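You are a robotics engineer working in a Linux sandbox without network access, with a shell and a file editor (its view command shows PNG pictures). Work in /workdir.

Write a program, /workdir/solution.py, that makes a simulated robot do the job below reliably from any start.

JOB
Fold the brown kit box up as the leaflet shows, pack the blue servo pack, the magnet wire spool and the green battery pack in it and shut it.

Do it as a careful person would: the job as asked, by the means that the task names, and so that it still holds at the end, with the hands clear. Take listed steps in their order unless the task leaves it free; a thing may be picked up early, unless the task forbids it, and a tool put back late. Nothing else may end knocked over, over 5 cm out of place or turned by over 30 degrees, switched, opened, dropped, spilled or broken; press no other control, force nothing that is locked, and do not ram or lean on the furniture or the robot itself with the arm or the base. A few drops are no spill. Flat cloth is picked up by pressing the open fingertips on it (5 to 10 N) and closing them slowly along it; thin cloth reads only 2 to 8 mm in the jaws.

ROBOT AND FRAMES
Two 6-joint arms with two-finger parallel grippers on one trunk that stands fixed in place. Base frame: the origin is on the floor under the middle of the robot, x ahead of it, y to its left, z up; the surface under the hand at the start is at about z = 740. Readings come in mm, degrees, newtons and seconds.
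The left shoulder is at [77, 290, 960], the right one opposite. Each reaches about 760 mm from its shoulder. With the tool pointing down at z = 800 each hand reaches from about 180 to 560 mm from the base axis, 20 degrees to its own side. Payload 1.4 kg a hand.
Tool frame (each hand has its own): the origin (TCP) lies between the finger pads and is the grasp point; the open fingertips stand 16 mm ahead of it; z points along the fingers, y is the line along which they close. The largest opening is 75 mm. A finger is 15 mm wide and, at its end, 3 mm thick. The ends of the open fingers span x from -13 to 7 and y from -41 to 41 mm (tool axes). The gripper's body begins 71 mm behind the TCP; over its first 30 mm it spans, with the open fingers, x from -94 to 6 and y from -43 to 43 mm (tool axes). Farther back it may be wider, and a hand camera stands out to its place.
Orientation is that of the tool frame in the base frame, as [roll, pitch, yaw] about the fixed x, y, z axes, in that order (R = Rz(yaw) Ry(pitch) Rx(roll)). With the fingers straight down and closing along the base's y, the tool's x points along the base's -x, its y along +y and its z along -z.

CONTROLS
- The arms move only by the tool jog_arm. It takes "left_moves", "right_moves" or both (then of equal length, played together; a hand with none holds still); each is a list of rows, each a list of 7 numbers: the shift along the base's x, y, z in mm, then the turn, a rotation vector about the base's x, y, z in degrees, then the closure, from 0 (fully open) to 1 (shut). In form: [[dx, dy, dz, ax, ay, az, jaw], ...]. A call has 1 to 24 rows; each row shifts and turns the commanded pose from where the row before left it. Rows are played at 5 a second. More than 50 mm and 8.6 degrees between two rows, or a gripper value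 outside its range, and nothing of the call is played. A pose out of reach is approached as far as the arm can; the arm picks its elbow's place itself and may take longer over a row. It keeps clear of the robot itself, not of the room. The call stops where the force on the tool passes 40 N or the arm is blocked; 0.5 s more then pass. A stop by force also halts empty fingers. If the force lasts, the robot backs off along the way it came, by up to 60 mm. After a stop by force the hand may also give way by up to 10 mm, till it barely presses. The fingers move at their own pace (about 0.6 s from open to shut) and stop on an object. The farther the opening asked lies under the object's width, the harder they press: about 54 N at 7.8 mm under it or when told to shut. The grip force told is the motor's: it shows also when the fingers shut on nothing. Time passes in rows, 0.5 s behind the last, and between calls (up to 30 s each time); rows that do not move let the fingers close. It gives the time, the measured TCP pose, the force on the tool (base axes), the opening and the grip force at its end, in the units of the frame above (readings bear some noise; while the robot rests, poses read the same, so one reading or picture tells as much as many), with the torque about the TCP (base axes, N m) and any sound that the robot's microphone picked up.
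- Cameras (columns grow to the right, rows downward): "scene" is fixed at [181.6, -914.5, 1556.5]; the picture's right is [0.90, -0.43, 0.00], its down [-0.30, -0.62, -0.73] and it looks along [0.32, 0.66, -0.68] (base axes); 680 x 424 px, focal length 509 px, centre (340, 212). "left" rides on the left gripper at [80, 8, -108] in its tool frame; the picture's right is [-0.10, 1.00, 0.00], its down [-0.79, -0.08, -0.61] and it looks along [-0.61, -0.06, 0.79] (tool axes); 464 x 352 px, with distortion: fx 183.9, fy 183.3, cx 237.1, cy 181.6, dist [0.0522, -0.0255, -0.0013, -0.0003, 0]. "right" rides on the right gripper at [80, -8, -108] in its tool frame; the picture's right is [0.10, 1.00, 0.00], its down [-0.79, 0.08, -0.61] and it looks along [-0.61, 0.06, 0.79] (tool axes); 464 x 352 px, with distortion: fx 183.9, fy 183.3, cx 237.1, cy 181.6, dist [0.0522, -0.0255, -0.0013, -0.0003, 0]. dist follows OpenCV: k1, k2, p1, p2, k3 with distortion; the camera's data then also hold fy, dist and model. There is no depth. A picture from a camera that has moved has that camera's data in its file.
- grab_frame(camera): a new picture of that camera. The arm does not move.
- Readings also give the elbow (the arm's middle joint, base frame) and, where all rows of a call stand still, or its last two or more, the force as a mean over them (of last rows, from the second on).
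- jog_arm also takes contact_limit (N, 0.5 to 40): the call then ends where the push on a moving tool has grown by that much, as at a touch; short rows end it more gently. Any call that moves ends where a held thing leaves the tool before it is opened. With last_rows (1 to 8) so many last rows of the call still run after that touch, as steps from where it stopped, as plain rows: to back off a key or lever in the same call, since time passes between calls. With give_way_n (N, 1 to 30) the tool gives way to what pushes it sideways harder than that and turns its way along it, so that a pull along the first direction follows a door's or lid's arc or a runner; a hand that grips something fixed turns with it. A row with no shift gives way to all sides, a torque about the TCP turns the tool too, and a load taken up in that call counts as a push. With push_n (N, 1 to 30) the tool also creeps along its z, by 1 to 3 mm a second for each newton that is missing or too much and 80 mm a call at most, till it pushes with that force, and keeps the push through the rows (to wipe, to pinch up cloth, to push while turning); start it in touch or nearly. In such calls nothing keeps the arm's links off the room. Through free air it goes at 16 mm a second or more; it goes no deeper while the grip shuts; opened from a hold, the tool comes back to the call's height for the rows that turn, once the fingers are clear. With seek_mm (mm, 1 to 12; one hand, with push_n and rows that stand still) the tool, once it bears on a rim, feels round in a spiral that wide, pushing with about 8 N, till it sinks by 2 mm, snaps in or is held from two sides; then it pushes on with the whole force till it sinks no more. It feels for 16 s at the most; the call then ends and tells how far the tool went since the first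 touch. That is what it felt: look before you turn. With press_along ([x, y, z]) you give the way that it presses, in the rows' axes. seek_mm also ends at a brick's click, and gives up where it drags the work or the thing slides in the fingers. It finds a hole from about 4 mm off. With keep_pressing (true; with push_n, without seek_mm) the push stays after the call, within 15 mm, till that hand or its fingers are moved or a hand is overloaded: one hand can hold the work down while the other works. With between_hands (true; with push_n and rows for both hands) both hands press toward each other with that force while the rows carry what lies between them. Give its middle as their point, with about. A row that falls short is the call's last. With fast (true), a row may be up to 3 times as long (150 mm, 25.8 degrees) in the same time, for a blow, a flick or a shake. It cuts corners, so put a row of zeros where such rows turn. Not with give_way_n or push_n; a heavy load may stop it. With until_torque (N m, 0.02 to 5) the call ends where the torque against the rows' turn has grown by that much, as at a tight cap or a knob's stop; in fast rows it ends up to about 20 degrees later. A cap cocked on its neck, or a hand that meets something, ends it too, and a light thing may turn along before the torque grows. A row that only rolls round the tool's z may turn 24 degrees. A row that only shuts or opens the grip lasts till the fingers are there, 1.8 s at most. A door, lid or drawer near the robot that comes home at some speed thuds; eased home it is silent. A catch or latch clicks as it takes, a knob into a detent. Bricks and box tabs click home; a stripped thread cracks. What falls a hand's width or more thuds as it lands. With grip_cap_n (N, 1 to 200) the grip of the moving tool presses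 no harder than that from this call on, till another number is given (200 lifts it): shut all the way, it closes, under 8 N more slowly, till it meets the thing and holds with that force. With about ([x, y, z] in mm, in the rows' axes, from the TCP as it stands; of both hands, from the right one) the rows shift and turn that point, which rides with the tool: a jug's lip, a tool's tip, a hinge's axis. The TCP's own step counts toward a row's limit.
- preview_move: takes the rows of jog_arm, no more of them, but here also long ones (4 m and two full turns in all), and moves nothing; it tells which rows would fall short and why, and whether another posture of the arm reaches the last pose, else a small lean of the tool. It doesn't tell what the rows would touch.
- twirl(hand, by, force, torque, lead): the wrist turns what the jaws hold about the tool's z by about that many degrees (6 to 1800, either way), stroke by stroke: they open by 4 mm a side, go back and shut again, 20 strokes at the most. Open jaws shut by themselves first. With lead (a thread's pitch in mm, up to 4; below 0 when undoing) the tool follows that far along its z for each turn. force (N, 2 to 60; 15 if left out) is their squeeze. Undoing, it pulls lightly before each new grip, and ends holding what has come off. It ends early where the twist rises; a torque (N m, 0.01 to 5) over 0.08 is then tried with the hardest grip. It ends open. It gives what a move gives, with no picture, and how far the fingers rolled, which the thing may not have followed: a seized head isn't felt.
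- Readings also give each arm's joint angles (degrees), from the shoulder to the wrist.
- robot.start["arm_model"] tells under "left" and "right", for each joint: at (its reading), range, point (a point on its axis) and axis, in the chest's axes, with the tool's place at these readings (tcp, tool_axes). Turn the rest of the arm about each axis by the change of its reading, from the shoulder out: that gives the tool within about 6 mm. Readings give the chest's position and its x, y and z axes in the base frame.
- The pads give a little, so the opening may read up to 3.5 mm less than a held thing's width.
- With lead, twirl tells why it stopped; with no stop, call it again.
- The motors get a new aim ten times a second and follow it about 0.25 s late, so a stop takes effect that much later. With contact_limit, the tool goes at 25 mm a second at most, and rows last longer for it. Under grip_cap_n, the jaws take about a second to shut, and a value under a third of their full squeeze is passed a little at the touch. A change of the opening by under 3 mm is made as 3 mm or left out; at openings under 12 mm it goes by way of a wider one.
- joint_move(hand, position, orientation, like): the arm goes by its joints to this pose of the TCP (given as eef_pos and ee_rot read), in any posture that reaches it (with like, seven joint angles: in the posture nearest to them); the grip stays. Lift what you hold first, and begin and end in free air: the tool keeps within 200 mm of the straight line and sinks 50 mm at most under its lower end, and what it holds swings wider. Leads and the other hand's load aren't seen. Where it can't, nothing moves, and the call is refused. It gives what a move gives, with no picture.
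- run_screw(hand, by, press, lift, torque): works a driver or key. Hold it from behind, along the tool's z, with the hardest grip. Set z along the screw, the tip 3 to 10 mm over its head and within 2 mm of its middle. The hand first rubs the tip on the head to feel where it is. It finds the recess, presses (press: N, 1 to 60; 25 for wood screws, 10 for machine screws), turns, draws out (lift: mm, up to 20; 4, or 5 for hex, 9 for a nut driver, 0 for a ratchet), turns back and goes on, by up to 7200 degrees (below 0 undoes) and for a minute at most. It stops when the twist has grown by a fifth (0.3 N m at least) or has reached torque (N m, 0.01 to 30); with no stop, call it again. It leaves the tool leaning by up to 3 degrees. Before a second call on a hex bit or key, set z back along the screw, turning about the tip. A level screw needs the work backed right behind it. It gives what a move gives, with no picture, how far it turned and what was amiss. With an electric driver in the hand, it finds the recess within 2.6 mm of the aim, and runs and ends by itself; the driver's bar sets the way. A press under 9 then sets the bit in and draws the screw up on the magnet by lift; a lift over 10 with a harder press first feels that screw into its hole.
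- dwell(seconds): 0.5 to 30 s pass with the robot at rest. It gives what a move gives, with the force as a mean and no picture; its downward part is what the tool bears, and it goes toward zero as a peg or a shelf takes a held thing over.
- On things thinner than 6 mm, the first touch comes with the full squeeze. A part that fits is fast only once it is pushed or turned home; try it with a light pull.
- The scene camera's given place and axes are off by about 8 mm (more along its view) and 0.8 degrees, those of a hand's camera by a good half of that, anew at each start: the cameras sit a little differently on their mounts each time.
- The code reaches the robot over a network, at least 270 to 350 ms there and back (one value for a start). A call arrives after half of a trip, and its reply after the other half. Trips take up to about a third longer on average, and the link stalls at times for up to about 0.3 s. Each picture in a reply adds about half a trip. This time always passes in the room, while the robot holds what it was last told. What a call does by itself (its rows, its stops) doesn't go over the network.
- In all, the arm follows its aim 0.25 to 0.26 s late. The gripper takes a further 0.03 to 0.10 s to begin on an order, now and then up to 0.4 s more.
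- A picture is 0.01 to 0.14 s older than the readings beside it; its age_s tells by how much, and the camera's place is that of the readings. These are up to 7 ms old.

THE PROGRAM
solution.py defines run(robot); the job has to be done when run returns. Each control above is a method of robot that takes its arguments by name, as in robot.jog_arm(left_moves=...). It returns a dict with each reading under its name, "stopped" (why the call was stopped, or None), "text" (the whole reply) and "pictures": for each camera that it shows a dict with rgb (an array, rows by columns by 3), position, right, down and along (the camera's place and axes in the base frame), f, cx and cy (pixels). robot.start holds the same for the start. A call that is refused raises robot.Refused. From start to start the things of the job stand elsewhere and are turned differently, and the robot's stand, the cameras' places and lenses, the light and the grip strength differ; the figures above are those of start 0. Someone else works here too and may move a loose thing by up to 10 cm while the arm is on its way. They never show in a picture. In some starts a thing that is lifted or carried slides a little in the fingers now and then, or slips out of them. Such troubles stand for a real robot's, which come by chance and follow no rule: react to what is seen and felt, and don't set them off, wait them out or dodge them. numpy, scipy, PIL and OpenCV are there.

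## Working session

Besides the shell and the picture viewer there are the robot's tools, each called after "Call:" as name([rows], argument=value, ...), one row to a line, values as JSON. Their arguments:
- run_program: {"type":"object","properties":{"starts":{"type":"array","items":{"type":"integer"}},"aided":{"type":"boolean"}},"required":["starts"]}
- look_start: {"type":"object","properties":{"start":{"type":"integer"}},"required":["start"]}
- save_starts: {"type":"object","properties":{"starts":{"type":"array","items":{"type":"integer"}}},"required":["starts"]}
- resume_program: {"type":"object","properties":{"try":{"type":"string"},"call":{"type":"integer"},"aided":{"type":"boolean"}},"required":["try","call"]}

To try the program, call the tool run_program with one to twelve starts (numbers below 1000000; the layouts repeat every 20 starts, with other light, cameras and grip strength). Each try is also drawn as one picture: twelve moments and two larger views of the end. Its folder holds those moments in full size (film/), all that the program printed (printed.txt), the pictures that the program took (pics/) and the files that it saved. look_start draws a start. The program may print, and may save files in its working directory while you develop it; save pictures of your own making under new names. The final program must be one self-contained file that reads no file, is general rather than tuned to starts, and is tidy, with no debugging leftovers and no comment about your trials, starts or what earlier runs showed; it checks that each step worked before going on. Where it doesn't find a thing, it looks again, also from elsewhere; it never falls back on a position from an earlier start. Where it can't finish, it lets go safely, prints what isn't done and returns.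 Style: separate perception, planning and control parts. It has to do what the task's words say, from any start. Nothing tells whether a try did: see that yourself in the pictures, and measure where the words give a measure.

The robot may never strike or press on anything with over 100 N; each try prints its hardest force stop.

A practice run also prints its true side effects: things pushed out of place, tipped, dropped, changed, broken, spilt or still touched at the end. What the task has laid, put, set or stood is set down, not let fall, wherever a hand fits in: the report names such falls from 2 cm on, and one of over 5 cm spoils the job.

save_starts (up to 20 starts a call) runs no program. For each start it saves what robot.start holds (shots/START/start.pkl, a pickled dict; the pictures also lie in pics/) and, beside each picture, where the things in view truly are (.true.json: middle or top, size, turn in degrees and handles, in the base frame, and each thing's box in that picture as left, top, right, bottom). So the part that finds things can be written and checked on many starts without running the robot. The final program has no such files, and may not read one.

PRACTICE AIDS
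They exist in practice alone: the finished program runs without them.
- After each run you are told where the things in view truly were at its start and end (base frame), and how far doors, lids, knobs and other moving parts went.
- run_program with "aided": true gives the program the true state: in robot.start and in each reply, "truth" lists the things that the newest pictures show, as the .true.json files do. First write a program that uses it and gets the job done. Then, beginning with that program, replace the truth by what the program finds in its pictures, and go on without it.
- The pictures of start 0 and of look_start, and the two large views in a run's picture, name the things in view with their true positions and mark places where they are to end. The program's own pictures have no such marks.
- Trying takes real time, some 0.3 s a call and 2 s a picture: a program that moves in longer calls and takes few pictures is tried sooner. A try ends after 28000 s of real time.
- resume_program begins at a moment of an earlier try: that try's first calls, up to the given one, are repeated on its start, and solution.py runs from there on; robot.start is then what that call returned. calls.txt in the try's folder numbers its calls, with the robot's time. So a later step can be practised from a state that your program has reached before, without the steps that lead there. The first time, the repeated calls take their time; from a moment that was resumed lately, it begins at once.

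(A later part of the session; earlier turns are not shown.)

```bash
cd /workdir; ls -R runs/002_start0 | head -60; cat runs/002_start0/calls.txt; python3 - <<'E'
import re
t=open('/workdir/runs/002_start0/printed.txt').read()
for l in t.split('\n'):
    if l.startswith("[{'name"): print('...'); continue
    print(l[:900])
E
```

```text
runs/002_start0:
calls.txt
film
film.png
log.pkl
pics
printed.txt
solution.py

runs/002_start0/film:
00_0s.png
01_0s.png
02_6s.png
03_6s.png
04_11s.png
05_11s.png
06_19s.png
07_19s.png
08_20s.png
09_20s.png
10_20s.png
11_20s.png

runs/002_start0/pics:
000_left.json
000_left.png
000_right.json
000_right.png
000_scene.json
000_scene.png
002_right.json
002_right.png
005_right.json
005_right.png
015_left.json
015_left.png
016_right.json
016_right.png
017_scene.json
017_scene.png
1 3.3 s jog_arm
2 3.6 s grab_frame
3 5.6 s jog_arm
4 6.0 s grab_frame
5 7.3 s jog_arm
6 8.6 s jog_arm
7 9.8 s jog_arm
8 11.0 s jog_arm
9 11.3 s preview_move
10 15.3 s jog_arm
11 18.9 s jog_arm
12 19.2 s grab_frame
13 19.7 s grab_frame
14 20.1 s grab_frame
/workdir/runs/002_start0 3.13.15 (main, Aug  5 2026, 12:25:43) [GCC 15.3.0] ['Refused', '__class__', '__delattr__', '__dict__', '__dir__', '__doc__', '__eq__', '__firstlineno__', '__format__', '__ge__', '__getattr__', '__getattribute__', '__getstate__', '__gt__', '__hash__', '__init__', '__init_subclass__', '__le__', '__lt__', '__module__', '__ne__', '__new__', '__reduce__', '__reduce_ex__', '__repr__', '__setattr__', '__sizeof__', '__static_attributes__', '__str__', '__subclasshook__', '__weakref__', '_answer', '_n', 'start']
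...
goal [400, -480, 1000] [180.   0. 180.]
## goto ['stopped', 'text', 'time_s', 'left_eef_pos', 'left_ee_rot', 'left_contact_force', 'left_ft_torque', 'left_gripper_width', 'left_finger_force', 'left_joint angles', 'left_elbow', 'right_eef_pos', 'right_ee_rot', 'right_contact_force', 'right_ft_torque', 'right_gripper_width', 'right_finger_force', 'right_joint angles', 'right_elbow', 'right hand out of reach, approached as far as the arm can', "right joints allow a turn about the tool's z of", 'chest position', 'chest axes', 'truth', 'pictures'] [] time_s: 3.3
left_eef_pos: [310.0, 118.2, 951.4]
left_ee_rot: [-179.4, -0.1, 179.3]
left_contact_force: [-0.1, -0.1, -0.6]
left_ft_torque: [-0.05, 0.01, -0.03]
left_gripper_width: 75.0
left_finger_force: 0.1
left_joint angles: [31.6, 16.2, 0.0, 92.5, 71.0, 89.5, 30.8]
left_elbow: [140.0, 251.1, 1214.1]
right_eef_pos: [390.9, -452.8, 999.1]
right_ee_rot: [-179.4, 1.1, 179.4]
right_contact_force: [-2.4, 0.8, -1.2]
right_ft_torque: [-0.01, -0.04, -0.03]
right_gripper_width: 75.0
right_finger_force: 0.1
right_joint angles: [-22.2, 30.3, 0.0, 61.6, 87.0, 90.2, -21.6]
right_elbow: [202.0, -358.1, 1188.1]
right hand out of reach, approached as far as the arm can: row 13 (row 13: joint 4 at its end (1 is at the shoulder); short by 30.0 mm and 0.0 degrees)
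right joints allow a turn about the tool's z of: [140.0, -90.0]
chest position: [0.0, 0.1, 960.0]
chest axes: [[1.0, 0.0, 0.0], [0.0, 1.0, 0.0], [0.0, 0.0, 1.0]] {'time_s': 3.3, 'right_eef_pos': [390.9, -452.8, 999.1], 'right_ee_rot': [-179.4, 1.1, 179.4], 'right_contact_force': [-2.4, 0.8, -1.2], 'stopped': None} 1798305533.5230505
## g ['stopped', 'text', 'taken', 'truth', 'pictures'] ['right'] taken {'time_s': None, 'right_eef_pos': None, 'right_ee_rot': None, 'right_contact_force': None, 'stopped': None} 1798305534.5698593
goal [520, -490, 960] [180.  15. 180.]
## goto  [] time_s: 5.6
left_eef_pos: [310.0, 118.3, 951.4]
left_ee_rot: [-179.4, -0.1, 179.3]
left_contact_force: [-0.7, -1.7, -1.1]
left_ft_torque: [0.0, 0.02, -0.01]
left_gripper_width: 75.0
left_finger_force: 0.1
left_joint angles: [31.6, 16.2, 0.0, 92.5, 71.0, 89.5, 30.8]
left_elbow: [140.0, 251.1, 1214.1]
right_eef_pos: [504.6, -485.6, 965.3]
right_ee_rot: [-179.2, 13.1, -179.6]
right_contact_force: [-5.1, 1.2, -0.6]
right_ft_torque: [-0.07, -0.01, -0.03]
right_gripper_width: 75.0
right_finger_force: 0.0
right_joint angles: [-22.2, 55.7, 0.0, 24.5, 87.3, 85.8, -22.0]
right_elbow: [281.1, -390.0, 1109.0]
right hand out of reach, approached as far as the arm can: row 5 (row 5: joint 4 at its end (1 is at the shoulder); short by 18.0 mm and 2.0 degrees)
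right joints allow a turn about the tool's z of: [10.0, -90.0]
chest position: [0.0, 0.1, 960.0]
chest axes: [[1.0, 0.0, 0.0], [0.0, 1.0, 0.0], [0.0, 0.0, 1.0]] {'time_s': 5.6, 'right_eef_pos': [504.6, -485.6, 965.3], 'right_ee_rot': [-179.2, 13.1, -179.6], 'right_contact_force': [-5.1, 1.2, -0.6], 'stopped': None} 1798305536.2910564
## g  ['right']  {'time_s': None, 'right_eef_pos': None, 'right_ee_rot': None, 'right_contact_force': None, 'stopped': None} 1798305537.6058786
## z  []  {'time_s': 7.3, 'right_eef_pos': [503.9, -485.0, 965.3], 'right_ee_rot': [-179.4, 13.1, -179.6], 'right_contact_force': [-5.6, 2.5, -2.1], 'stopped': None} 1798305538.5152268
## z  []  {'time_s': 8.6, 'right_eef_pos': [504.0, -485.0, 965.3], 'right_ee_rot': [-179.4, 13.1, -179.6], 'right_contact_force': [-5.5, 2.7, -1.2], 'stopped': None} 1798305539.6051207
## z  []  {'time_s': 9.8, 'right_eef_pos': [504.1, -484.8, 967.4], 'right_ee_rot': [-179.3, 13.3, -179.6], 'right_contact_force': [-5.2, 2.4, -2.1], 'stopped': None} 1798305540.5273297
## z  []  {'time_s': 11.0, 'right_eef_pos': [502.3, -484.2, 966.1], 'right_ee_rot': [-179.5, 12.8, -179.6], 'right_contact_force': [0.6, -0.7, 0.7], 'stopped': None} 1798305541.7538748
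{'stopped': None, 'text': 'right hand would fall short: row 1, 2 (row 1: joint 4 at its end (1 is at the shoulder); short by 201.0 mm and 0.0 degrees; no clear posture reaches the last pose from here)', 'right hand would fall short': 'row 1, 2 (row 1: joint 4 at its end (1 is at the shoulder); short by 201.0 mm and 0.0 degrees; no clear posture reaches the last pose from here)', 'truth': [{'name': 'brown kit box', 'centre': [306.0, 16.0, 741.0], 'size': [168.0, 149.0, 3.0], 'yaw': 166.0, 'tilt': 0, 'foot_top_z': [740.0, 743.0]}, {'name': 'blue servo pack', 'centre': [556.0, 111.0, 752.0], 'size': [66.0, 44.0, 24.0], 'yaw': 74.0, 'tilt': 0, 'foot_top_z': [740.0, 764.0]}, {'name': 'brown kit box inside', 'top': [305.0, 14.0, 743.0], 'size': [141.0, 112.0], 'yaw': 166.0}, {'name': 'magnet wire spool', 'centre': [542.0, 10.0, 751.0], 'size': [48.0, 48.0, 23.0], 'yaw': 63.0, 'tilt': 0, 'foot_
goal [330, -100, 900] [180.   0. 180.]
## goto  []  {'time_s': 15.3, 'right_eef_pos': [333.9, -100.8, 906.0], 'right_ee_rot': [179.0, 0.5, -178.9], 'right_contact_force': [-1.6, -1.2, -0.2], 'stopped': None} 1798305546.8770673
goal [330, 150, 900] [180.   0.  90.]
## goto  []  {'time_s': 18.9, 'right_eef_pos': [333.8, -100.5, 905.5], 'right_ee_rot': [179.0, 0.3, -179.2], 'right_contact_force': [-3.0, -1.3, 0.9], 'stopped': None} 1798305549.5546613
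## g  ['left']  {'time_s': None, 'right_eef_pos': None, 'right_ee_rot': None, 'right_contact_force': None, 'stopped': None} 1798305552.037911
## g  ['right']  {'time_s': None, 'right_eef_pos': None, 'right_ee_rot': None, 'right_contact_force': None, 'stopped': None} 1798305553.121654
## g  ['scene']  {'time_s': None, 'right_eef_pos': None, 'right_ee_rot': None, 'right_contact_force': None, 'stopped': None} 1798305554.2166948
```

View /workdir/runs/002_start0/film.png

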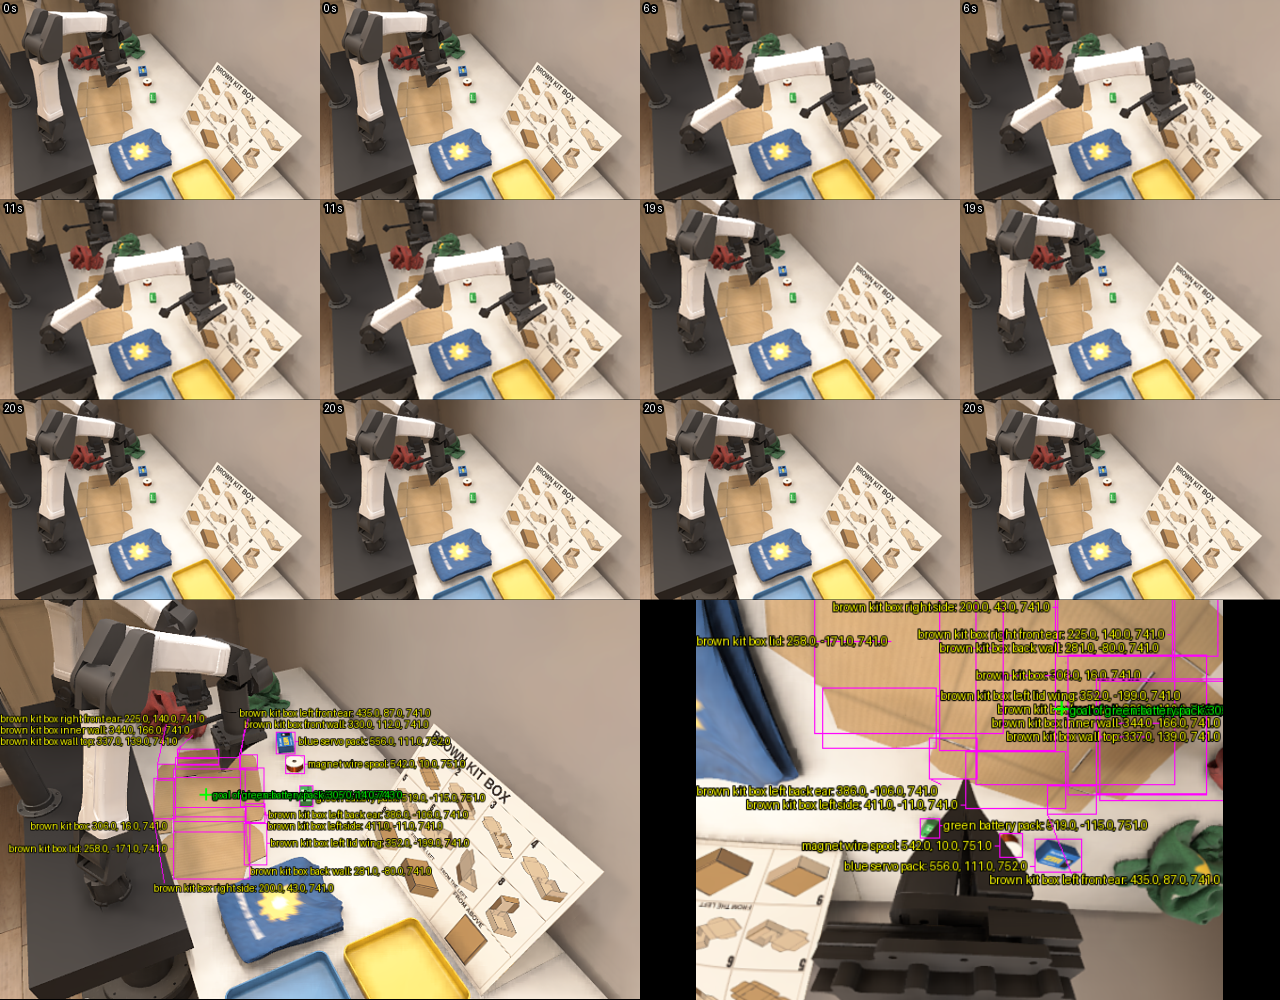

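```bash
cd /workdir && python3 -c "
import cv2, numpy as np
P='runs/002_start0/pics/'
a=[cv2.resize(cv2.imread(P+n+'.png')[::-1,::-1],None,fx=2,fy=2,interpolation=cv2.INTER_CUBIC) for n in ['002_right','005_right','015_left','016_right']]
cv2.imwrite('view/a.png',np.vstack([np.hstack(a[:2]),np.hstack(a[2:])]))
"
```

```text
(no output)
```

View /workdir/view/a.png

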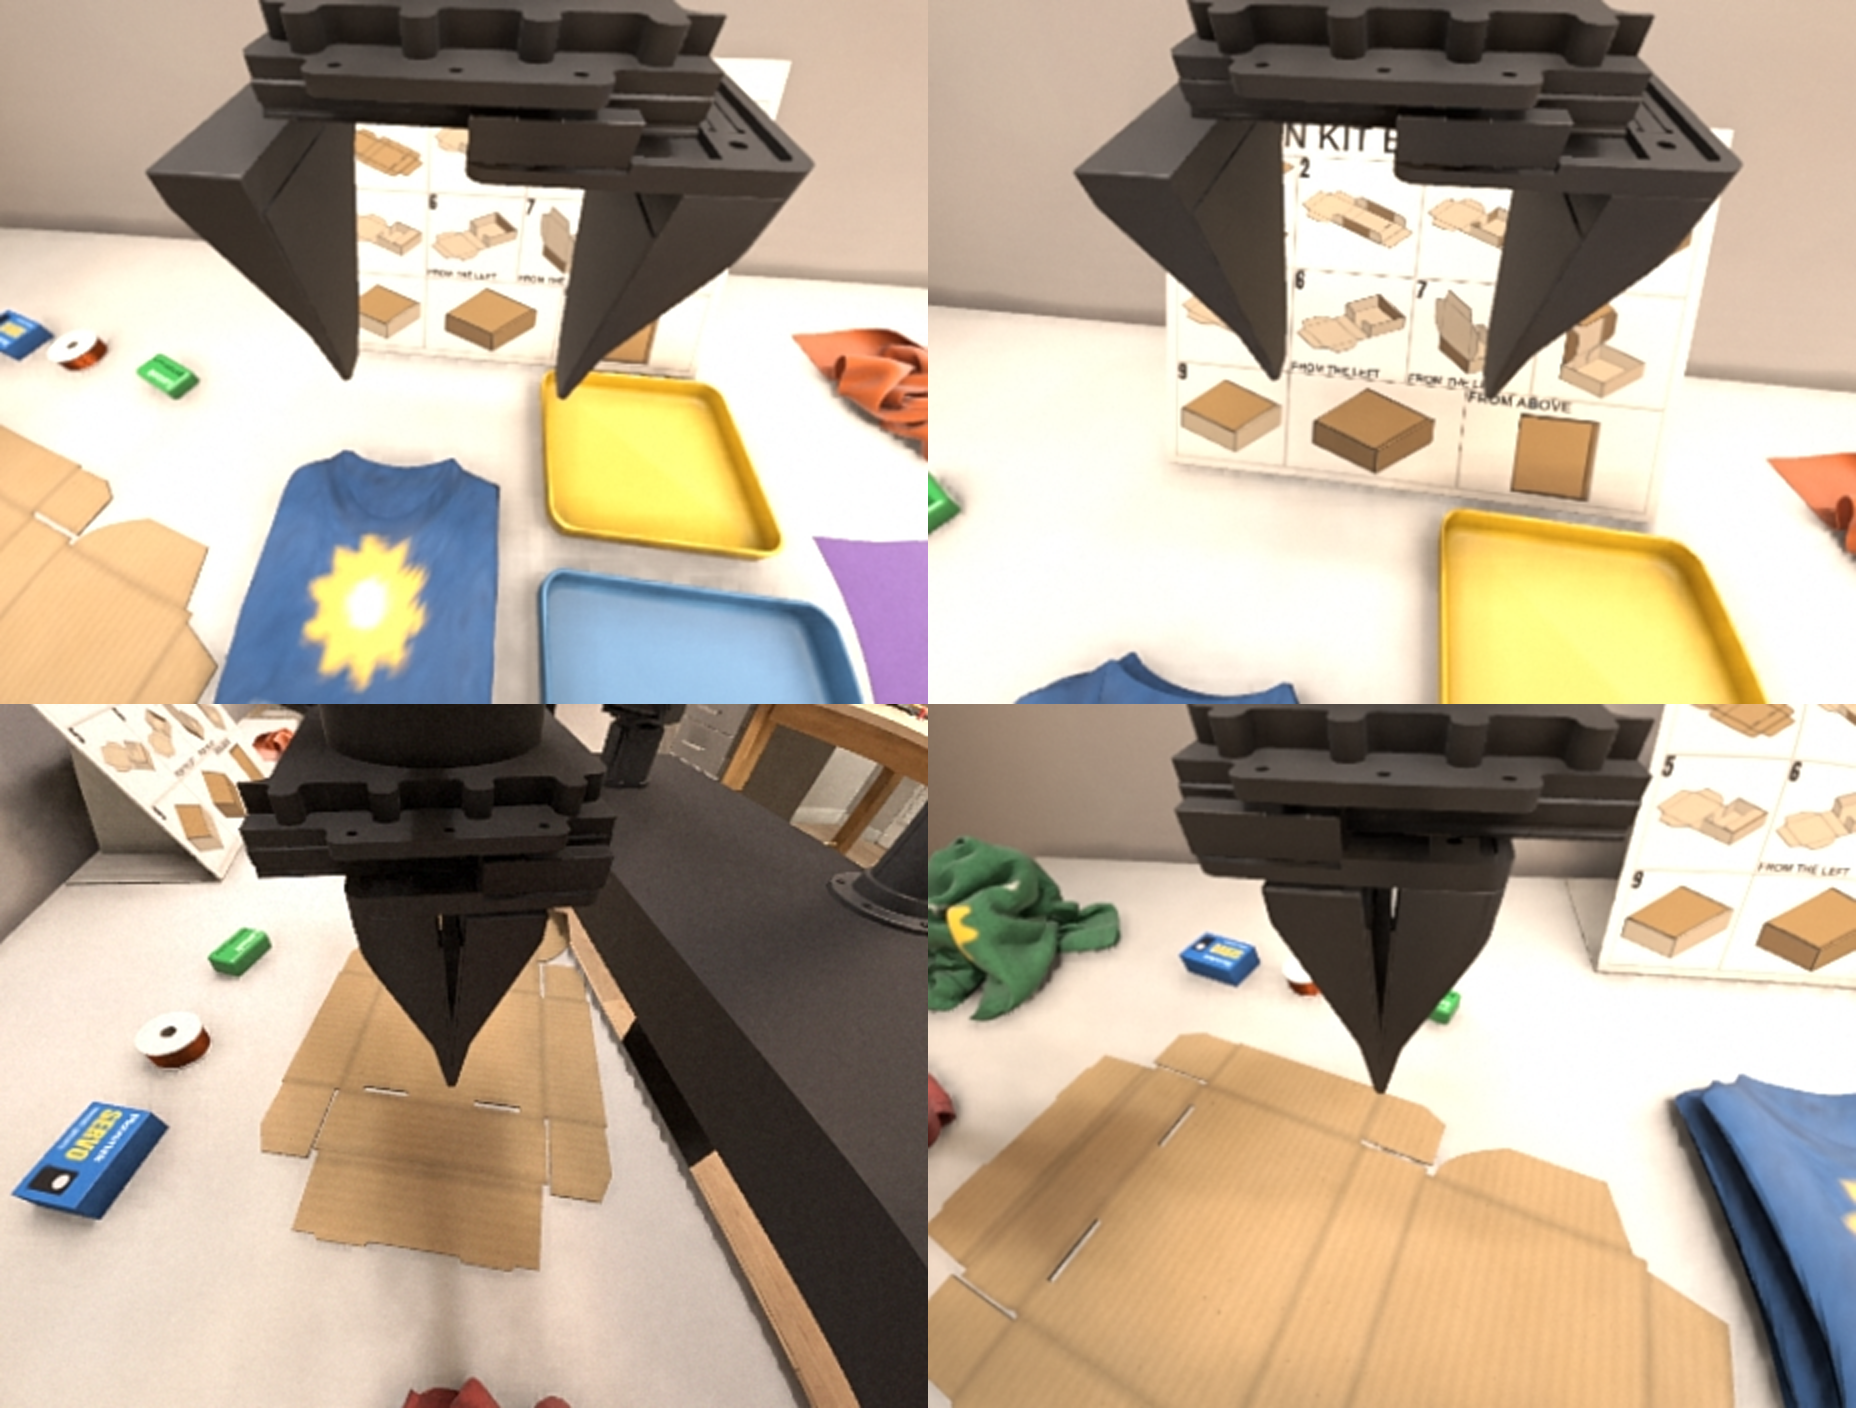

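```bash
mkdir -p /workdir/dev && cd /workdir && cat > dev/x0.py <<'E'
import numpy as np, pickle, time, os, sys
from scipy.spatial.transform import Rotation as Ro
np.set_printoptions(precision=1,suppress=True,linewidth=200)
def rot(r): return Ro.from_euler('xyz',r,degrees=True)
def Rz(a): return Ro.from_euler('z',a,degrees=True)
def Ry(a): return Ro.from_euler('y',a,degrees=True)
def Rx(a): return Ro.from_euler('x',a,degrees=True)
D=rot([180,0,180])
class B:
    def __init__(s,robot):
        s.robot=robot; s.r=robot.start; s.log=[('start',{},robot.start)]
        s.p={h:np.array(s.r[h+'_eef_pos']) for h in ('left','right')}
        s.R={h:rot(s.r[h+'_ee_rot']) for h in ('left','right')}
        s.j={h:1-s.r[h+'_gripper_width']/75 for h in ('left','right')}
        s.j={h:float(np.clip(round(s.j[h],1),0,1)) for h in s.j}
    def save(s): pickle.dump(s.log,open('log.pkl','wb'))
    def pic(s,*cams):
        for c in cams:
            r=s.robot.grab_frame(camera=c); s.log.append(('pic',dict(cam=c,state=s.r),r))
        return r
    def go(s,h,p=None,R=None,jaw=None,step=30,n=None,hold=0,**kw):
        p=s.p[h] if p is None else np.array(p,float); R=s.R[h] if R is None else R
        jaw=s.j[h] if jaw is None else jaw
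        d=p-s.p[h]; w=(R*s.R[h].inv()).as_rotvec(degrees=True)
        n=n or int(max(np.linalg.norm(d)/step,np.linalg.norm(w)/7))+1
        rows=[[float(x) for x in [*(d/n),*(w/n),jaw]]]*n+[[0,0,0,0,0,0,jaw]]*hold
        for k in range(0,len(rows),24):
            r=s.robot.jog_arm(**{h+'_moves':rows[k:k+24]},**kw); s.r=r
            s.log.append(('jog',dict(h=h,p=p,R=R.as_matrix(),kw=kw),r))
        s.p[h]=p; s.R[h]=R; s.j[h]=jaw
        s.show(h); return r
    def show(s,h):
        r=s.r; e=np.array(r[h+'_eef_pos'])-s.p[h]; w=(rot(r[h+'_ee_rot'])*s.R[h].inv()).as_rotvec(degrees=True)
        ex=[ (k,v) for k,v in r.items() if not any(k.endswith(x) for x in ['_pos','_rot','_force','_torque','_width',' angles','_elbow','position','axes']) and k not in ('text','truth','pictures','time_s') and v is not None and 'joints allow' not in k]
        print(len(s.log)-1,h[0],'t',r['time_s'],'cmd',s.p[h],'err',e,'rot',w,'F',r[h+'_contact_force'],'w',r[h+'_gripper_width'],ex if ex else '')
    def sync(s,h):
        s.p[h]=np.array(s.r[h+'_eef_pos']); s.R[h]=rot(s.r[h+'_ee_rot'])
    def angles(s):
        T={t['name'][14:]:t for t in s.log[-1][2].get('truth',[]) if t['name'].startswith('brown')}
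        print('   ',T.get('',{}).get('centre'),T.get('',{}).get('yaw'),T.get('',{}).get('tilt'),{k:t['now'] for k,t in T.items() if 'now' in t and abs(t['now'])>0.4})
E
cat > solution.py <<'E'
import sys; sys.path.insert(0,'/workdir/dev')
from x0 import *
def run(robot):
    b=B(robot)
    try:
        b.go('left',[300,260,930],D)
        b.go('right',[370,-60,850],D,1)
        for i in range(4): b.go('right',b.p['right']+[5,0,0])
        for i in range(4): b.go('right',b.p['right']+[-1,0,0])
        for i in range(3): b.go('right',b.p['right']+[0,2,0])
        for i in range(3): b.go('right',b.p['right']+[0,-2,0])
        for i in range(3): b.go('right',b.p['right']+[0,0,-2])
        for i in range(3): b.go('right',b.p['right']+[0,0,2])
        b.go('right',hold=5)
        b.go('right',[370,-60,780])
        for i in range(16): b.go('right',b.p['right']+[0,0,-3]); 
        b.pic('right','scene')
        for i in range(5): b.go('right',b.p['right']+[0,3,0]); b.angles()
        for i in range(6): b.go('right',b.p['right']+[0,0,6]); 
        b.go('right',[370,-60,780])
        b.go('right',[370,-60,740],contact_limit=4)
        print(b.r['text'])
        b.sync('right')
        b.go('right',hold=2)
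        b.go('right',b.p['right']+[0,0,20])
        b.go('right',[370,-40,900],jaw=0)
        b.go('left',[370,140,900],Rx(-40)*Rz(-90)*D)
        b.pic('left','scene')
        b.go('right',jaw=1,hold=3)
        b.pic('left','right')
        b.go('right',R=Rz(80)*D)
        b.pic('left','scene')
    finally: b.save()
E
```

```text
(no output)
```

Call:
run_program(starts=[15], aided=true)

```text
start 15: the program ran to its end; ended at 79 s after 67 calls; force stops 0; side effects: none; picture: runs/003_start15/film.png
truly, at the start (base frame, mm): brown kit box middle [370.0, 62.0, 741.0], turned -179.0 degrees; blue servo pack middle [599.0, 108.0, 752.0], turned 80.0 degrees; brown kit box inside top [370.0, 60.0, 743.0], turned -179.0 degrees; magnet wire spool middle [598.0, -19.0, 751.0], turned 16.0 degrees; green battery pack middle [564.0, -115.0, 751.0], turned -117.0 degrees; brown kit box right lid wing middle [276.0, -137.0, 741.0], turned to 0.0 degrees (shut 90.0, open 0.0); brown kit box right front ear middle [259.0, 160.0, 741.0], turned to -0.0 degrees (shut 90.0, open 0.0); brown kit box front wall middle [368.0, 161.0, 741.0], turned to -0.0 degrees (shut 90.0, open 0.0); brown kit box lid middle [374.0, -132.0, 741.0], turned to 0.0 degrees (shut 90.0, open 0.0); brown kit box wall top middle [367.0, 189.0, 741.0], turned to -0.0 degrees (shut 90.0, open 0.0); brown kit box right side middle [261.0, 59.0, 741.0], turned to -0.0 degrees (shut 90.0, open 0.0); brown kit box right back ear middle [264.0, -39.0, 741.0], turned to 0.0 degrees (shut 90.0, open 0.0); brown kit box inner wall middle [367.0, 216.0, 741.0], turned to 0.0 degrees (shut 90.0, open 0.0); brown kit box back wall middle [372.0, -38.0, 741.0], turned to -0.0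 degrees (shut 90.0, open 0.0); brown kit box lid flap middle [376.0, -221.0, 741.0], turned to 0.0 degrees (shut 90.0, open 0.0); brown kit box left lid wing middle [472.0, -133.0, 741.0], turned to 0.0 degrees (shut 90.0, open 0.0)
truly, at the end (base frame, mm): brown kit box middle [369.0, 64.0, 742.0], turned -179.0 degrees; blue servo pack middle [599.0, 108.0, 752.0], turned 80.0 degrees; brown kit box inside top [369.0, 63.0, 743.0], turned -179.0 degrees; magnet wire spool middle [598.0, -19.0, 751.0], turned 16.0 degrees; green battery pack middle [564.0, -115.0, 751.0], turned -117.0 degrees; brown kit box back wall middle [371.0, -35.0, 742.0], turned to -0.0 degrees (shut 90.0, open 0.0); brown kit box front wall middle [367.0, 164.0, 742.0], turned to 0.0 degrees (shut 90.0, open 0.0); brown kit box wall top middle [366.0, 191.0, 741.0], turned to 0.0 degrees (shut 90.0, open 0.0); brown kit box inner wall middle [366.0, 219.0, 741.0], turned to 0.0 degrees (shut 90.0, open 0.0); brown kit box lid middle [372.0, -129.0, 742.0], turned to 0.0 degrees (shut 90.0, open 0.0); brown kit box left back ear middle [479.0, -32.0, 742.0], turned to 0.0 degrees (shut 90.0, open 0.0); brown kit box right back ear middle [262.0, -36.0, 742.0], turned to 0.0 degrees (shut 90.0, open 0.0); brown kit box right front ear middle [258.0, 163.0, 742.0], turned to 0.0 degrees (shut 90.0, open 0.0); brown kit box left front ear middle [475.0, 167.0, 742.0], turned to 0.0 degrees (shut 90.0, open 0.0); brown kit box left lid wing middle [470.0, -130.0, 742.0], turned to 0.0 degrees (shut 90.0, open 0.0); brown kit box right lid wing middle [274.0, -134.0, 742.0], turned to 0.0 degrees (shut 90.0, open 0.0)
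truly, parts that move: brown kit box right lid wing turns from 90 (shut) to 0 (open) degrees: 0 at the start, 0 to 0 on the way, 0 at the end; brown kit box right front ear turns from 90 (shut) to 0 (open) degrees: -0 at the start, -0 to -0 on the way, 0 at the end; brown kit box front wall turns from 90 (shut) to 0 (open) degrees: -0 at the start, -0 to -0 on the way, 0 at the end; brown kit box lid turns from 90 (shut) to 0 (open) degrees: 0 at the start, 0 to 0.2 on the way, 0 at the end; brown kit box wall top turns from 90 (shut) to 0 (open) degrees: -0 at the start, -0 to -0 on the way, 0 at the end; brown kit box right side turns from 90 (shut) to 0 (open) degrees: -0 at the start, -0 to -0 on the way, 0 at the end; brown kit box right back ear turns from 90 (shut) to 0 (open) degrees: 0 at the start, 0 to 0 on the way, 0 at the end; brown kit box inner wall turns from 90 (shut) to 0 (open) degrees: 0 at the start, 0 to 0 on the way, 0 at the end
1.  -0.4  0.3] F [0.0, -4.0, 4.0] w 0.0 
52 r t 57.6 cmd [370. -45. 762.] err [ 2.7 -8.5 -0.8] rot [-1.  -0.4  0.3] F [-1.1, -2.4, 1.6] w 0.0 
53 r t 58.7 cmd [370. -45. 768.] err [ 1.  -7.5 -6.4] rot [-1.  -0.2  0.2] F [-1.0, -1.3, -0.6] w 0.0 
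54 r t 59.8 cmd [370. -60. 780.] err [ 1.5  1.7 -8.4] rot [-0.5 -0.1 -0.2] F [4.3, 3.4, -1.3] w 0.0 
55 r t 62.3 cmd [370. -60. 740.] err [ 4.1  3.9 20.9] rot [ 0.3 -1.3  0. ] F [-0.8, -0.1, 1.3] w 0.0 [('stopped', "stopped in row 2 (right hand): the force on the tool changed by as much as was asked; the commanded pose now lies on the row's line, as far along as the tool got"), ('stopped in row 2 (right hand)', "the force on the tool changed by as much as was asked; the commanded pose now lies on the row's line, as far along as the tool got")]
time_s: 62.3
left_eef_pos: [299.0, 257.6, 928.4]
left_ee_rot: [-180.0, -1.1, -179.5]
left_contact_force: [-0.2, -0.6, -0.7]
left_ft_torque: [0.01, -0.02, 0.04]
left_gripper_width: 75.0
left_finger_force: 0.0
left_joint angles: [8.4, 5.3, 0.0, 111.1, 64.7, 89.9, 8.8]
left_elbow: [104.1, 294.0, 1223.1]
right_eef_pos: [374.1, -56.1, 760.9]
right_ee_rot: [179.7, 1.3, 180.0]
right_contact_force: [-0.8, -0.1, 1.3]
right_ft_torque: [0.01, -0.05, 0.0]
right_gripper_width: 0.0
right_finger_force: 39.8
right_joint angles: [34.4, 47.7, 0.0, 88.6, 42.5, 90.4, 34.4]
right_elbow: [238.0, -178.1, 1137.8]
right joints allow a turn about the tool's z of: [80.0, -160.0]
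chest position: [-0.1, -0.1, 960.1]
chest axes: [[1.0, 0.0, 0.0], [0.0, 1.0, 0.0], [0.0, 0.0, 1.0]]
stopped in row 2 (right hand): the force on the tool changed by as much as was asked; the commanded pose now lies on the row's line, as far along as the tool got
56 r t 63.7 cmd [374.1 -56.1 760.9] err [0. 0. 0.] rot [0. 0. 0.] F [0.2, -0.2, 0.8] w 0.0 [('left_mean force', [0.16, 0.01, -0.13]), ('right_mean force', [-0.11, -0.01, 1.19])]
57 r t 64.8 cmd [374.1 -56.1 780.9] err [ -5.2  -3.9 -14.7] rot [-0.8  1.2 -0. ] F [0.8, 0.5, -2.1] w 0.0 
58 r t 66.6 cmd [370. -40. 900.] err [  2.7  -2.8 -14.5] rot [-0.2  0.4  0.1] F [1.4, -0.2, -1.0] w 74.9 
59 l t 70.3 cmd [370. 140. 900.] err [-5.5  4.4 -3.1] rot [2.4 1.5 2.4] F [-3.3, -0.2, -0.2] w 75.0 
62 r t 73.4 cmd [370. -40. 900.] err [ -1.1  -5.  -12.9] rot [-0.8  1.2 -0. ] F [0.5, 0.8, -1.0] w 0.0 [('left_mean force', [-3.83, 0.52, -0.6]), ('right_mean force', [0.72, 0.01, -1.65])]
65 r t 77.8 cmd [370. -40. 900.] err [ 1.9 -1.3 -1.5] rot [-0.4 -0.  -1.5] F [3.0, 1.9, 1.0] w 0.0
```

```bash
cd /workdir && head -62 runs/003_start15/printed.txt | cut -c1-150; ls runs/003_start15/pics; python3 -c "
import cv2, numpy as np,glob
P=sorted(glob.glob('runs/003_start15/pics/*.png'))[3:]
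print(P)
h=[p for p in P if 'scene' not in p]
a=[cv2.resize(cv2.imread(n)[::-1,::-1],None,fx=2,fy=2,interpolation=cv2.INTER_CUBIC) for n in h if 'left' in n]+[cv2.resize(cv2.imread(h[0])[::-1,::-1],None,fx=2,fy=2,interpolation=cv2.INTER_CUBIC)]
cv2.imwrite('view/a.png',np.vstack([np.hstack(a[:2]),np.hstack(a[2:])]))
a=[cv2.resize(cv2.imread(n)[:300,100:400],None,fx=2,fy=2,interpolation=cv2.INTER_CUBIC) for n in P if 'scene' in n]
cv2.imwrite('view/b.png',np.hstack(a))
"
```

```text
1 l t 1.8 cmd [300. 260. 930.] err [ 0.1 -2.5 -1.1] rot [-0.   1.2  0.7] F [4.4, -1.2, 0.3] w 75.0 
2 r t 3.7 cmd [370. -60. 850.] err [-6.  -5.1  0.5] rot [0.1 1.1 0.4] F [-4.1, -2.7, -0.4] w 0.0 
3 r t 4.8 cmd [375. -60. 850.] err [-2.8 -0.6  3.6] rot [0.8 0.  0.2] F [-4.2, -2.7, 0.1] w 0.0 
4 r t 5.8 cmd [380. -60. 850.] err [-1.8  2.   3.7] rot [ 1.2 -0.5  0.1] F [-5.0, -2.4, -0.5] w 0.0 
5 r t 7.1 cmd [385. -60. 850.] err [-2.8  3.8  4.2] rot [ 1.2 -0.5  0. ] F [-5.7, -2.7, -0.7] w 0.0 
6 r t 8.2 cmd [390. -60. 850.] err [-3.   2.4  3.9] rot [ 1.1 -0.5 -0.1] F [-6.0, -3.4, 0.4] w 0.0 
7 r t 9.2 cmd [389. -60. 850.] err [-2.2  2.2  3.6] rot [ 1.1 -0.4 -0.1] F [-5.5, -3.4, 0.0] w 0.0 
8 r t 10.3 cmd [388. -60. 850.] err [-1.2  2.3  3.7] rot [ 1.1 -0.4 -0.1] F [-3.3, -2.1, 0.1] w 0.0 
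9 r t 11.4 cmd [387. -60. 850.] err [-0.1  2.3  3.7] rot [ 1.1 -0.4 -0.1] F [-1.9, -0.9, 0.6] w 0.0 
10 r t 12.4 cmd [386. -60. 850.] err [0.8 2.5 3.7] rot [ 1.1 -0.4 -0.1] F [-0.9, -0.3, 1.0] w 0.0 
11 r t 13.5 cmd [386. -58. 850.] err [0.1 1.2 3.7] rot [ 1.1 -0.4  0. ] F [-2.2, -1.2, -0.9] w 0.0 
12 r t 14.5 cmd [386. -56. 850.] err [-0.1  0.   3.7] rot [ 1.1 -0.4  0.1] F [-3.1, -2.7, 0.6] w 0.0 
13 r t 15.6 cmd [386. -54. 850.] err [ 0.  -1.5  4.3] rot [ 1.1 -0.4  0.2] F [-5.4, -4.2, -0.5] w 0.0 
14 r t 16.7 cmd [386. -56. 850.] err [0.1 0.5 4.3] rot [ 1.1 -0.4  0.2] F [-3.5, -2.2, -0.2] w 0.0 
15 r t 17.9 cmd [386. -58. 850.] err [0.6 1.9 4.3] rot [ 1.1 -0.5  0.1] F [-1.6, -0.1, 1.2] w 0.0 
16 r t 19.0 cmd [386. -60. 850.] err [1.3 3.5 4.3] rot [ 1.1 -0.5  0. ] F [-0.1, 0.5, 1.0] w 0.0 
17 r t 20.0 cmd [386. -60. 848.] err [1.3 3.6 6.2] rot [ 1.1 -0.5  0. ] F [-0.8, -0.9, 1.1] w 0.0 
18 r t 21.1 cmd [386. -60. 846.] err [1.2 3.4 7.9] rot [ 1.1 -0.5  0. ] F [1.6, 1.1, 1.3] w 0.0 
19 r t 22.2 cmd [386. -60. 844.] err [1.3 3.2 9.6] rot [ 1.1 -0.5  0. ] F [-0.9, 0.0, 1.8] w 0.0 
20 r t 23.2 cmd [386. -60. 846.] err [1.2 3.2 7.6] rot [ 1.1 -0.5  0. ] F [1.1, 0.6, 0.6] w 0.0 
21 r t 24.3 cmd [386. -60. 848.] err [1.  3.3 5.5] rot [ 1.1 -0.4  0. ] F [-1.4, -0.4, 0.5] w 0.0 
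22 r t 25.4 cmd [386. -60. 850.] err [0.9 3.3 3.6] rot [ 1.1 -0.4  0. ] F [-1.4, -0.6, -0.2] w 0.0 
23 r t 27.5 cmd [386. -60. 850.] err [0.9 3.2 3.5] rot [ 1.  -0.4  0. ] F [-1.5, -0.9, -0.2] w 0.0 [('left_mean force', [2.39, -0.45, 0.43]), ('right_
24 r t 29.1 cmd [370. -60. 780.] err [-0.9 -1.7  9.4] rot [0.4 0.6 0.4] F [0.0, -0.3, 1.6] w 0.0 
25 r t 30.1 cmd [370. -60. 777.] err [ 4.7  2.3 10.8] rot [ 1.3 -0.7  0.3] F [0.7, 0.0, 1.6] w 0.0 
26 r t 31.2 cmd [370. -60. 774.] err [ 4.7  2.3 10.4] rot [ 1.2 -0.7  0.3] F [-0.3, 0.1, 2.1] w 0.0 
27 r t 32.2 cmd [370. -60. 771.] err [ 4.8  2.6 10.8] rot [ 1.2 -0.7  0.3] F [0.8, -0.3, 1.7] w 0.0 
28 r t 33.3 cmd [370. -60. 768.] err [ 4.2  2.2 10.5] rot [ 1.2 -0.6  0.3] F [0.3, -0.1, 1.8] w 0.0 
29 r t 34.4 cmd [370. -60. 765.] err [ 4.5  2.5 10. ] rot [ 1.2 -0.6  0.3] F [0.7, 0.1, 1.0] w 0.0 
30 r t 35.5 cmd [370. -60. 762.] err [ 3.9  2.3 10. ] rot [ 1.2 -0.6  0.3] F [0.2, -0.4, 1.1] w 0.0 
31 r t 36.5 cmd [370. -60. 759.] err [ 4.3  2.8 10.1] rot [ 1.2 -0.7  0.3] F [0.1, -0.2, 1.3] w 0.0 
32 r t 37.5 cmd [370. -60. 756.] err [4.2 2.4 9.7] rot [ 1.2 -0.7  0.3] F [0.7, -0.6, 1.9] w 0.0 
33 r t 38.6 cmd [370. -60. 753.] err [4.1 2.7 9.8] rot [ 1.2 -0.7  0.3] F [0.3, -0.9, 1.0] w 0.0 
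34 r t 39.7 cmd [370. -60. 750.] err [ 3.9  2.5 10.5] rot [ 1.2 -0.7  0.3] F [0.6, -0.2, 2.5] w 0.0 
35 r t 40.8 cmd [370. -60. 747.] err [ 3.9  2.6 13.2] rot [ 1.2 -0.7  0.4] F [-0.2, -0.6, 3.7] w 0.0 
36 r t 41.8 cmd [370. -60. 744.] err [ 3.9  2.6 16.1] rot [ 1.2 -0.7  0.4] F [-1.0, -1.9, 5.6] w 0.0 
37 r t 42.8 cmd [370. -60. 741.] err [ 4.3  2.8 18.8] rot [ 1.2 -0.7  0.3] F [-1.5, -1.8, 8.1] w 0.0 
38 r t 43.9 cmd [370. -60. 738.] err [ 4.3  2.7 21.7] rot [ 1.2 -0.7  0.3] F [-3.0, -1.3, 8.7] w 0.0 
39 r t 45.0 cmd [370. -60. 735.] err [ 4.4  2.6 24.5] rot [ 1.2 -0.7  0.3] F [-1.3, -1.9, 10.8] w 0.0 
40 r t 46.1 cmd [370. -60. 732.] err [ 4.4  2.6 27.4] rot [ 1.2 -0.7  0.3] F [-1.0, -2.3, 11.4] w 0.0 
43 r t 48.2 cmd [370. -57. 732.] err [ 4.   0.2 27.4] rot [ 1.2 -0.5  0.3] F [-3.6, -4.8, 12.1] w 0.0 
    [370.0, 62.0, 741.0] -179.0 0 {}
44 r t 49.2 cmd [370. -54. 732.] err [ 4.  -2.5 27.4] rot [ 1.  -0.3  0.4] F [-3.4, -5.2, 11.9] w 0.0 
    [370.0, 62.0, 741.0] -179.0 0 {}
45 r t 50.3 cmd [370. -51. 732.] err [ 3.8 -5.  27.6] rot [ 0.5 -0.2  0.4] F [-3.4, -4.6, 11.7] w 0.0 
    [370.0, 62.0, 741.0] -179.0 0 {}
46 r t 51.3 cmd [370. -48. 732.] err [ 3.5 -7.5 27.7] rot [-0.2 -0.2  0.4] F [-3.3, -6.0, 12.2] w 0.0 
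    [370.0, 62.0, 741.0] -179.0 0 {}
47 r t 52.4 cmd [370. -45. 732.] err [  3.5 -10.2  27.8] rot [-0.6 -0.2  0.4] F [-2.4, -6.7, 12.4] w 0.0 
    [370.0, 62.0, 741.0] -179.0 0 {}
48 r t 53.4 cmd [370. -45. 738.] err [  3.5 -10.2  22.1] rot [-0.7 -0.2  0.4] F [-2.8, -6.4, 10.1] w 0.0 
49 r t 54.5 cmd [370. -45. 744.] err [  3.7 -10.2  16.3] rot [-0.8 -0.3  0.4] F [-1.3, -4.9, 8.2] w 0.0 
50 r t 55.5 cmd [370. -45. 750.] err [  3.7 -10.2  10.5] rot [-0.9 -0.3  0.4] F [-0.4, -4.4, 6.4] w 0.0 
51 r t 56.6 cmd [370. -45. 756.] err [  3.8 -10.2   4.8] rot [-1.  -0.4  0.3] F [0.0, -4.0, 4.0] w 0.0 
52 r t 57.6 cmd [370. -45. 762.] err [ 2.7 -8.5 -0.8] rot [-1.  -0.4  0.3] F [-1.1, -2.4, 1.6] w 0.0 
53 r t 58.7 cmd [370. -45. 768.] err [ 1.  -7.5 -6.4] rot [-1.  -0.2  0.2] F [-1.0, -1.3, -0.6] w 0.0 
54 r t 59.8 cmd [370. -60. 780.] err [ 1.5  1.7 -8.4] rot [-0.5 -0.1 -0.2] F [4.3, 3.4, -1.3] w 0.0 
55 r t 62.3 cmd [370. -60. 740.] err [ 4.1  3.9 20.9] rot [ 0.3 -1.3  0. ] F [-0.8, -0.1, 1.3] w 0.0 [('stopped', "stopped in row 2 (right hand): the 
time_s: 62.3
left_eef_pos: [299.0, 257.6, 928.4]
left_ee_rot: [-180.0, -1.1, -179.5]
left_contact_force: [-0.2, -0.6, -0.7]
000_left.json
000_left.png
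000_right.json
000_right.png
000_scene.json
000_scene.png
049_right.json
049_right.png
050_scene.json
050_scene.png
072_left.json
072_left.png
073_scene.json
073_scene.png
075_left.json
075_left.png
076_right.json
076_right.png
079_left.json
079_left.png
080_scene.json
080_scene.png
['runs/003_start15/pics/049_right.png', 'runs/003_start15/pics/050_scene.png', 'runs/003_start15/pics/072_left.png', 'runs/003_start15/pics/073_scene.png', 'runs/003_start15/pics/075_left.png', 'runs/003_start15/pics/076_right.png', 'runs/003_start15/pics/079_left.png', 'runs/003_start15/pics/080_scene.png']
```

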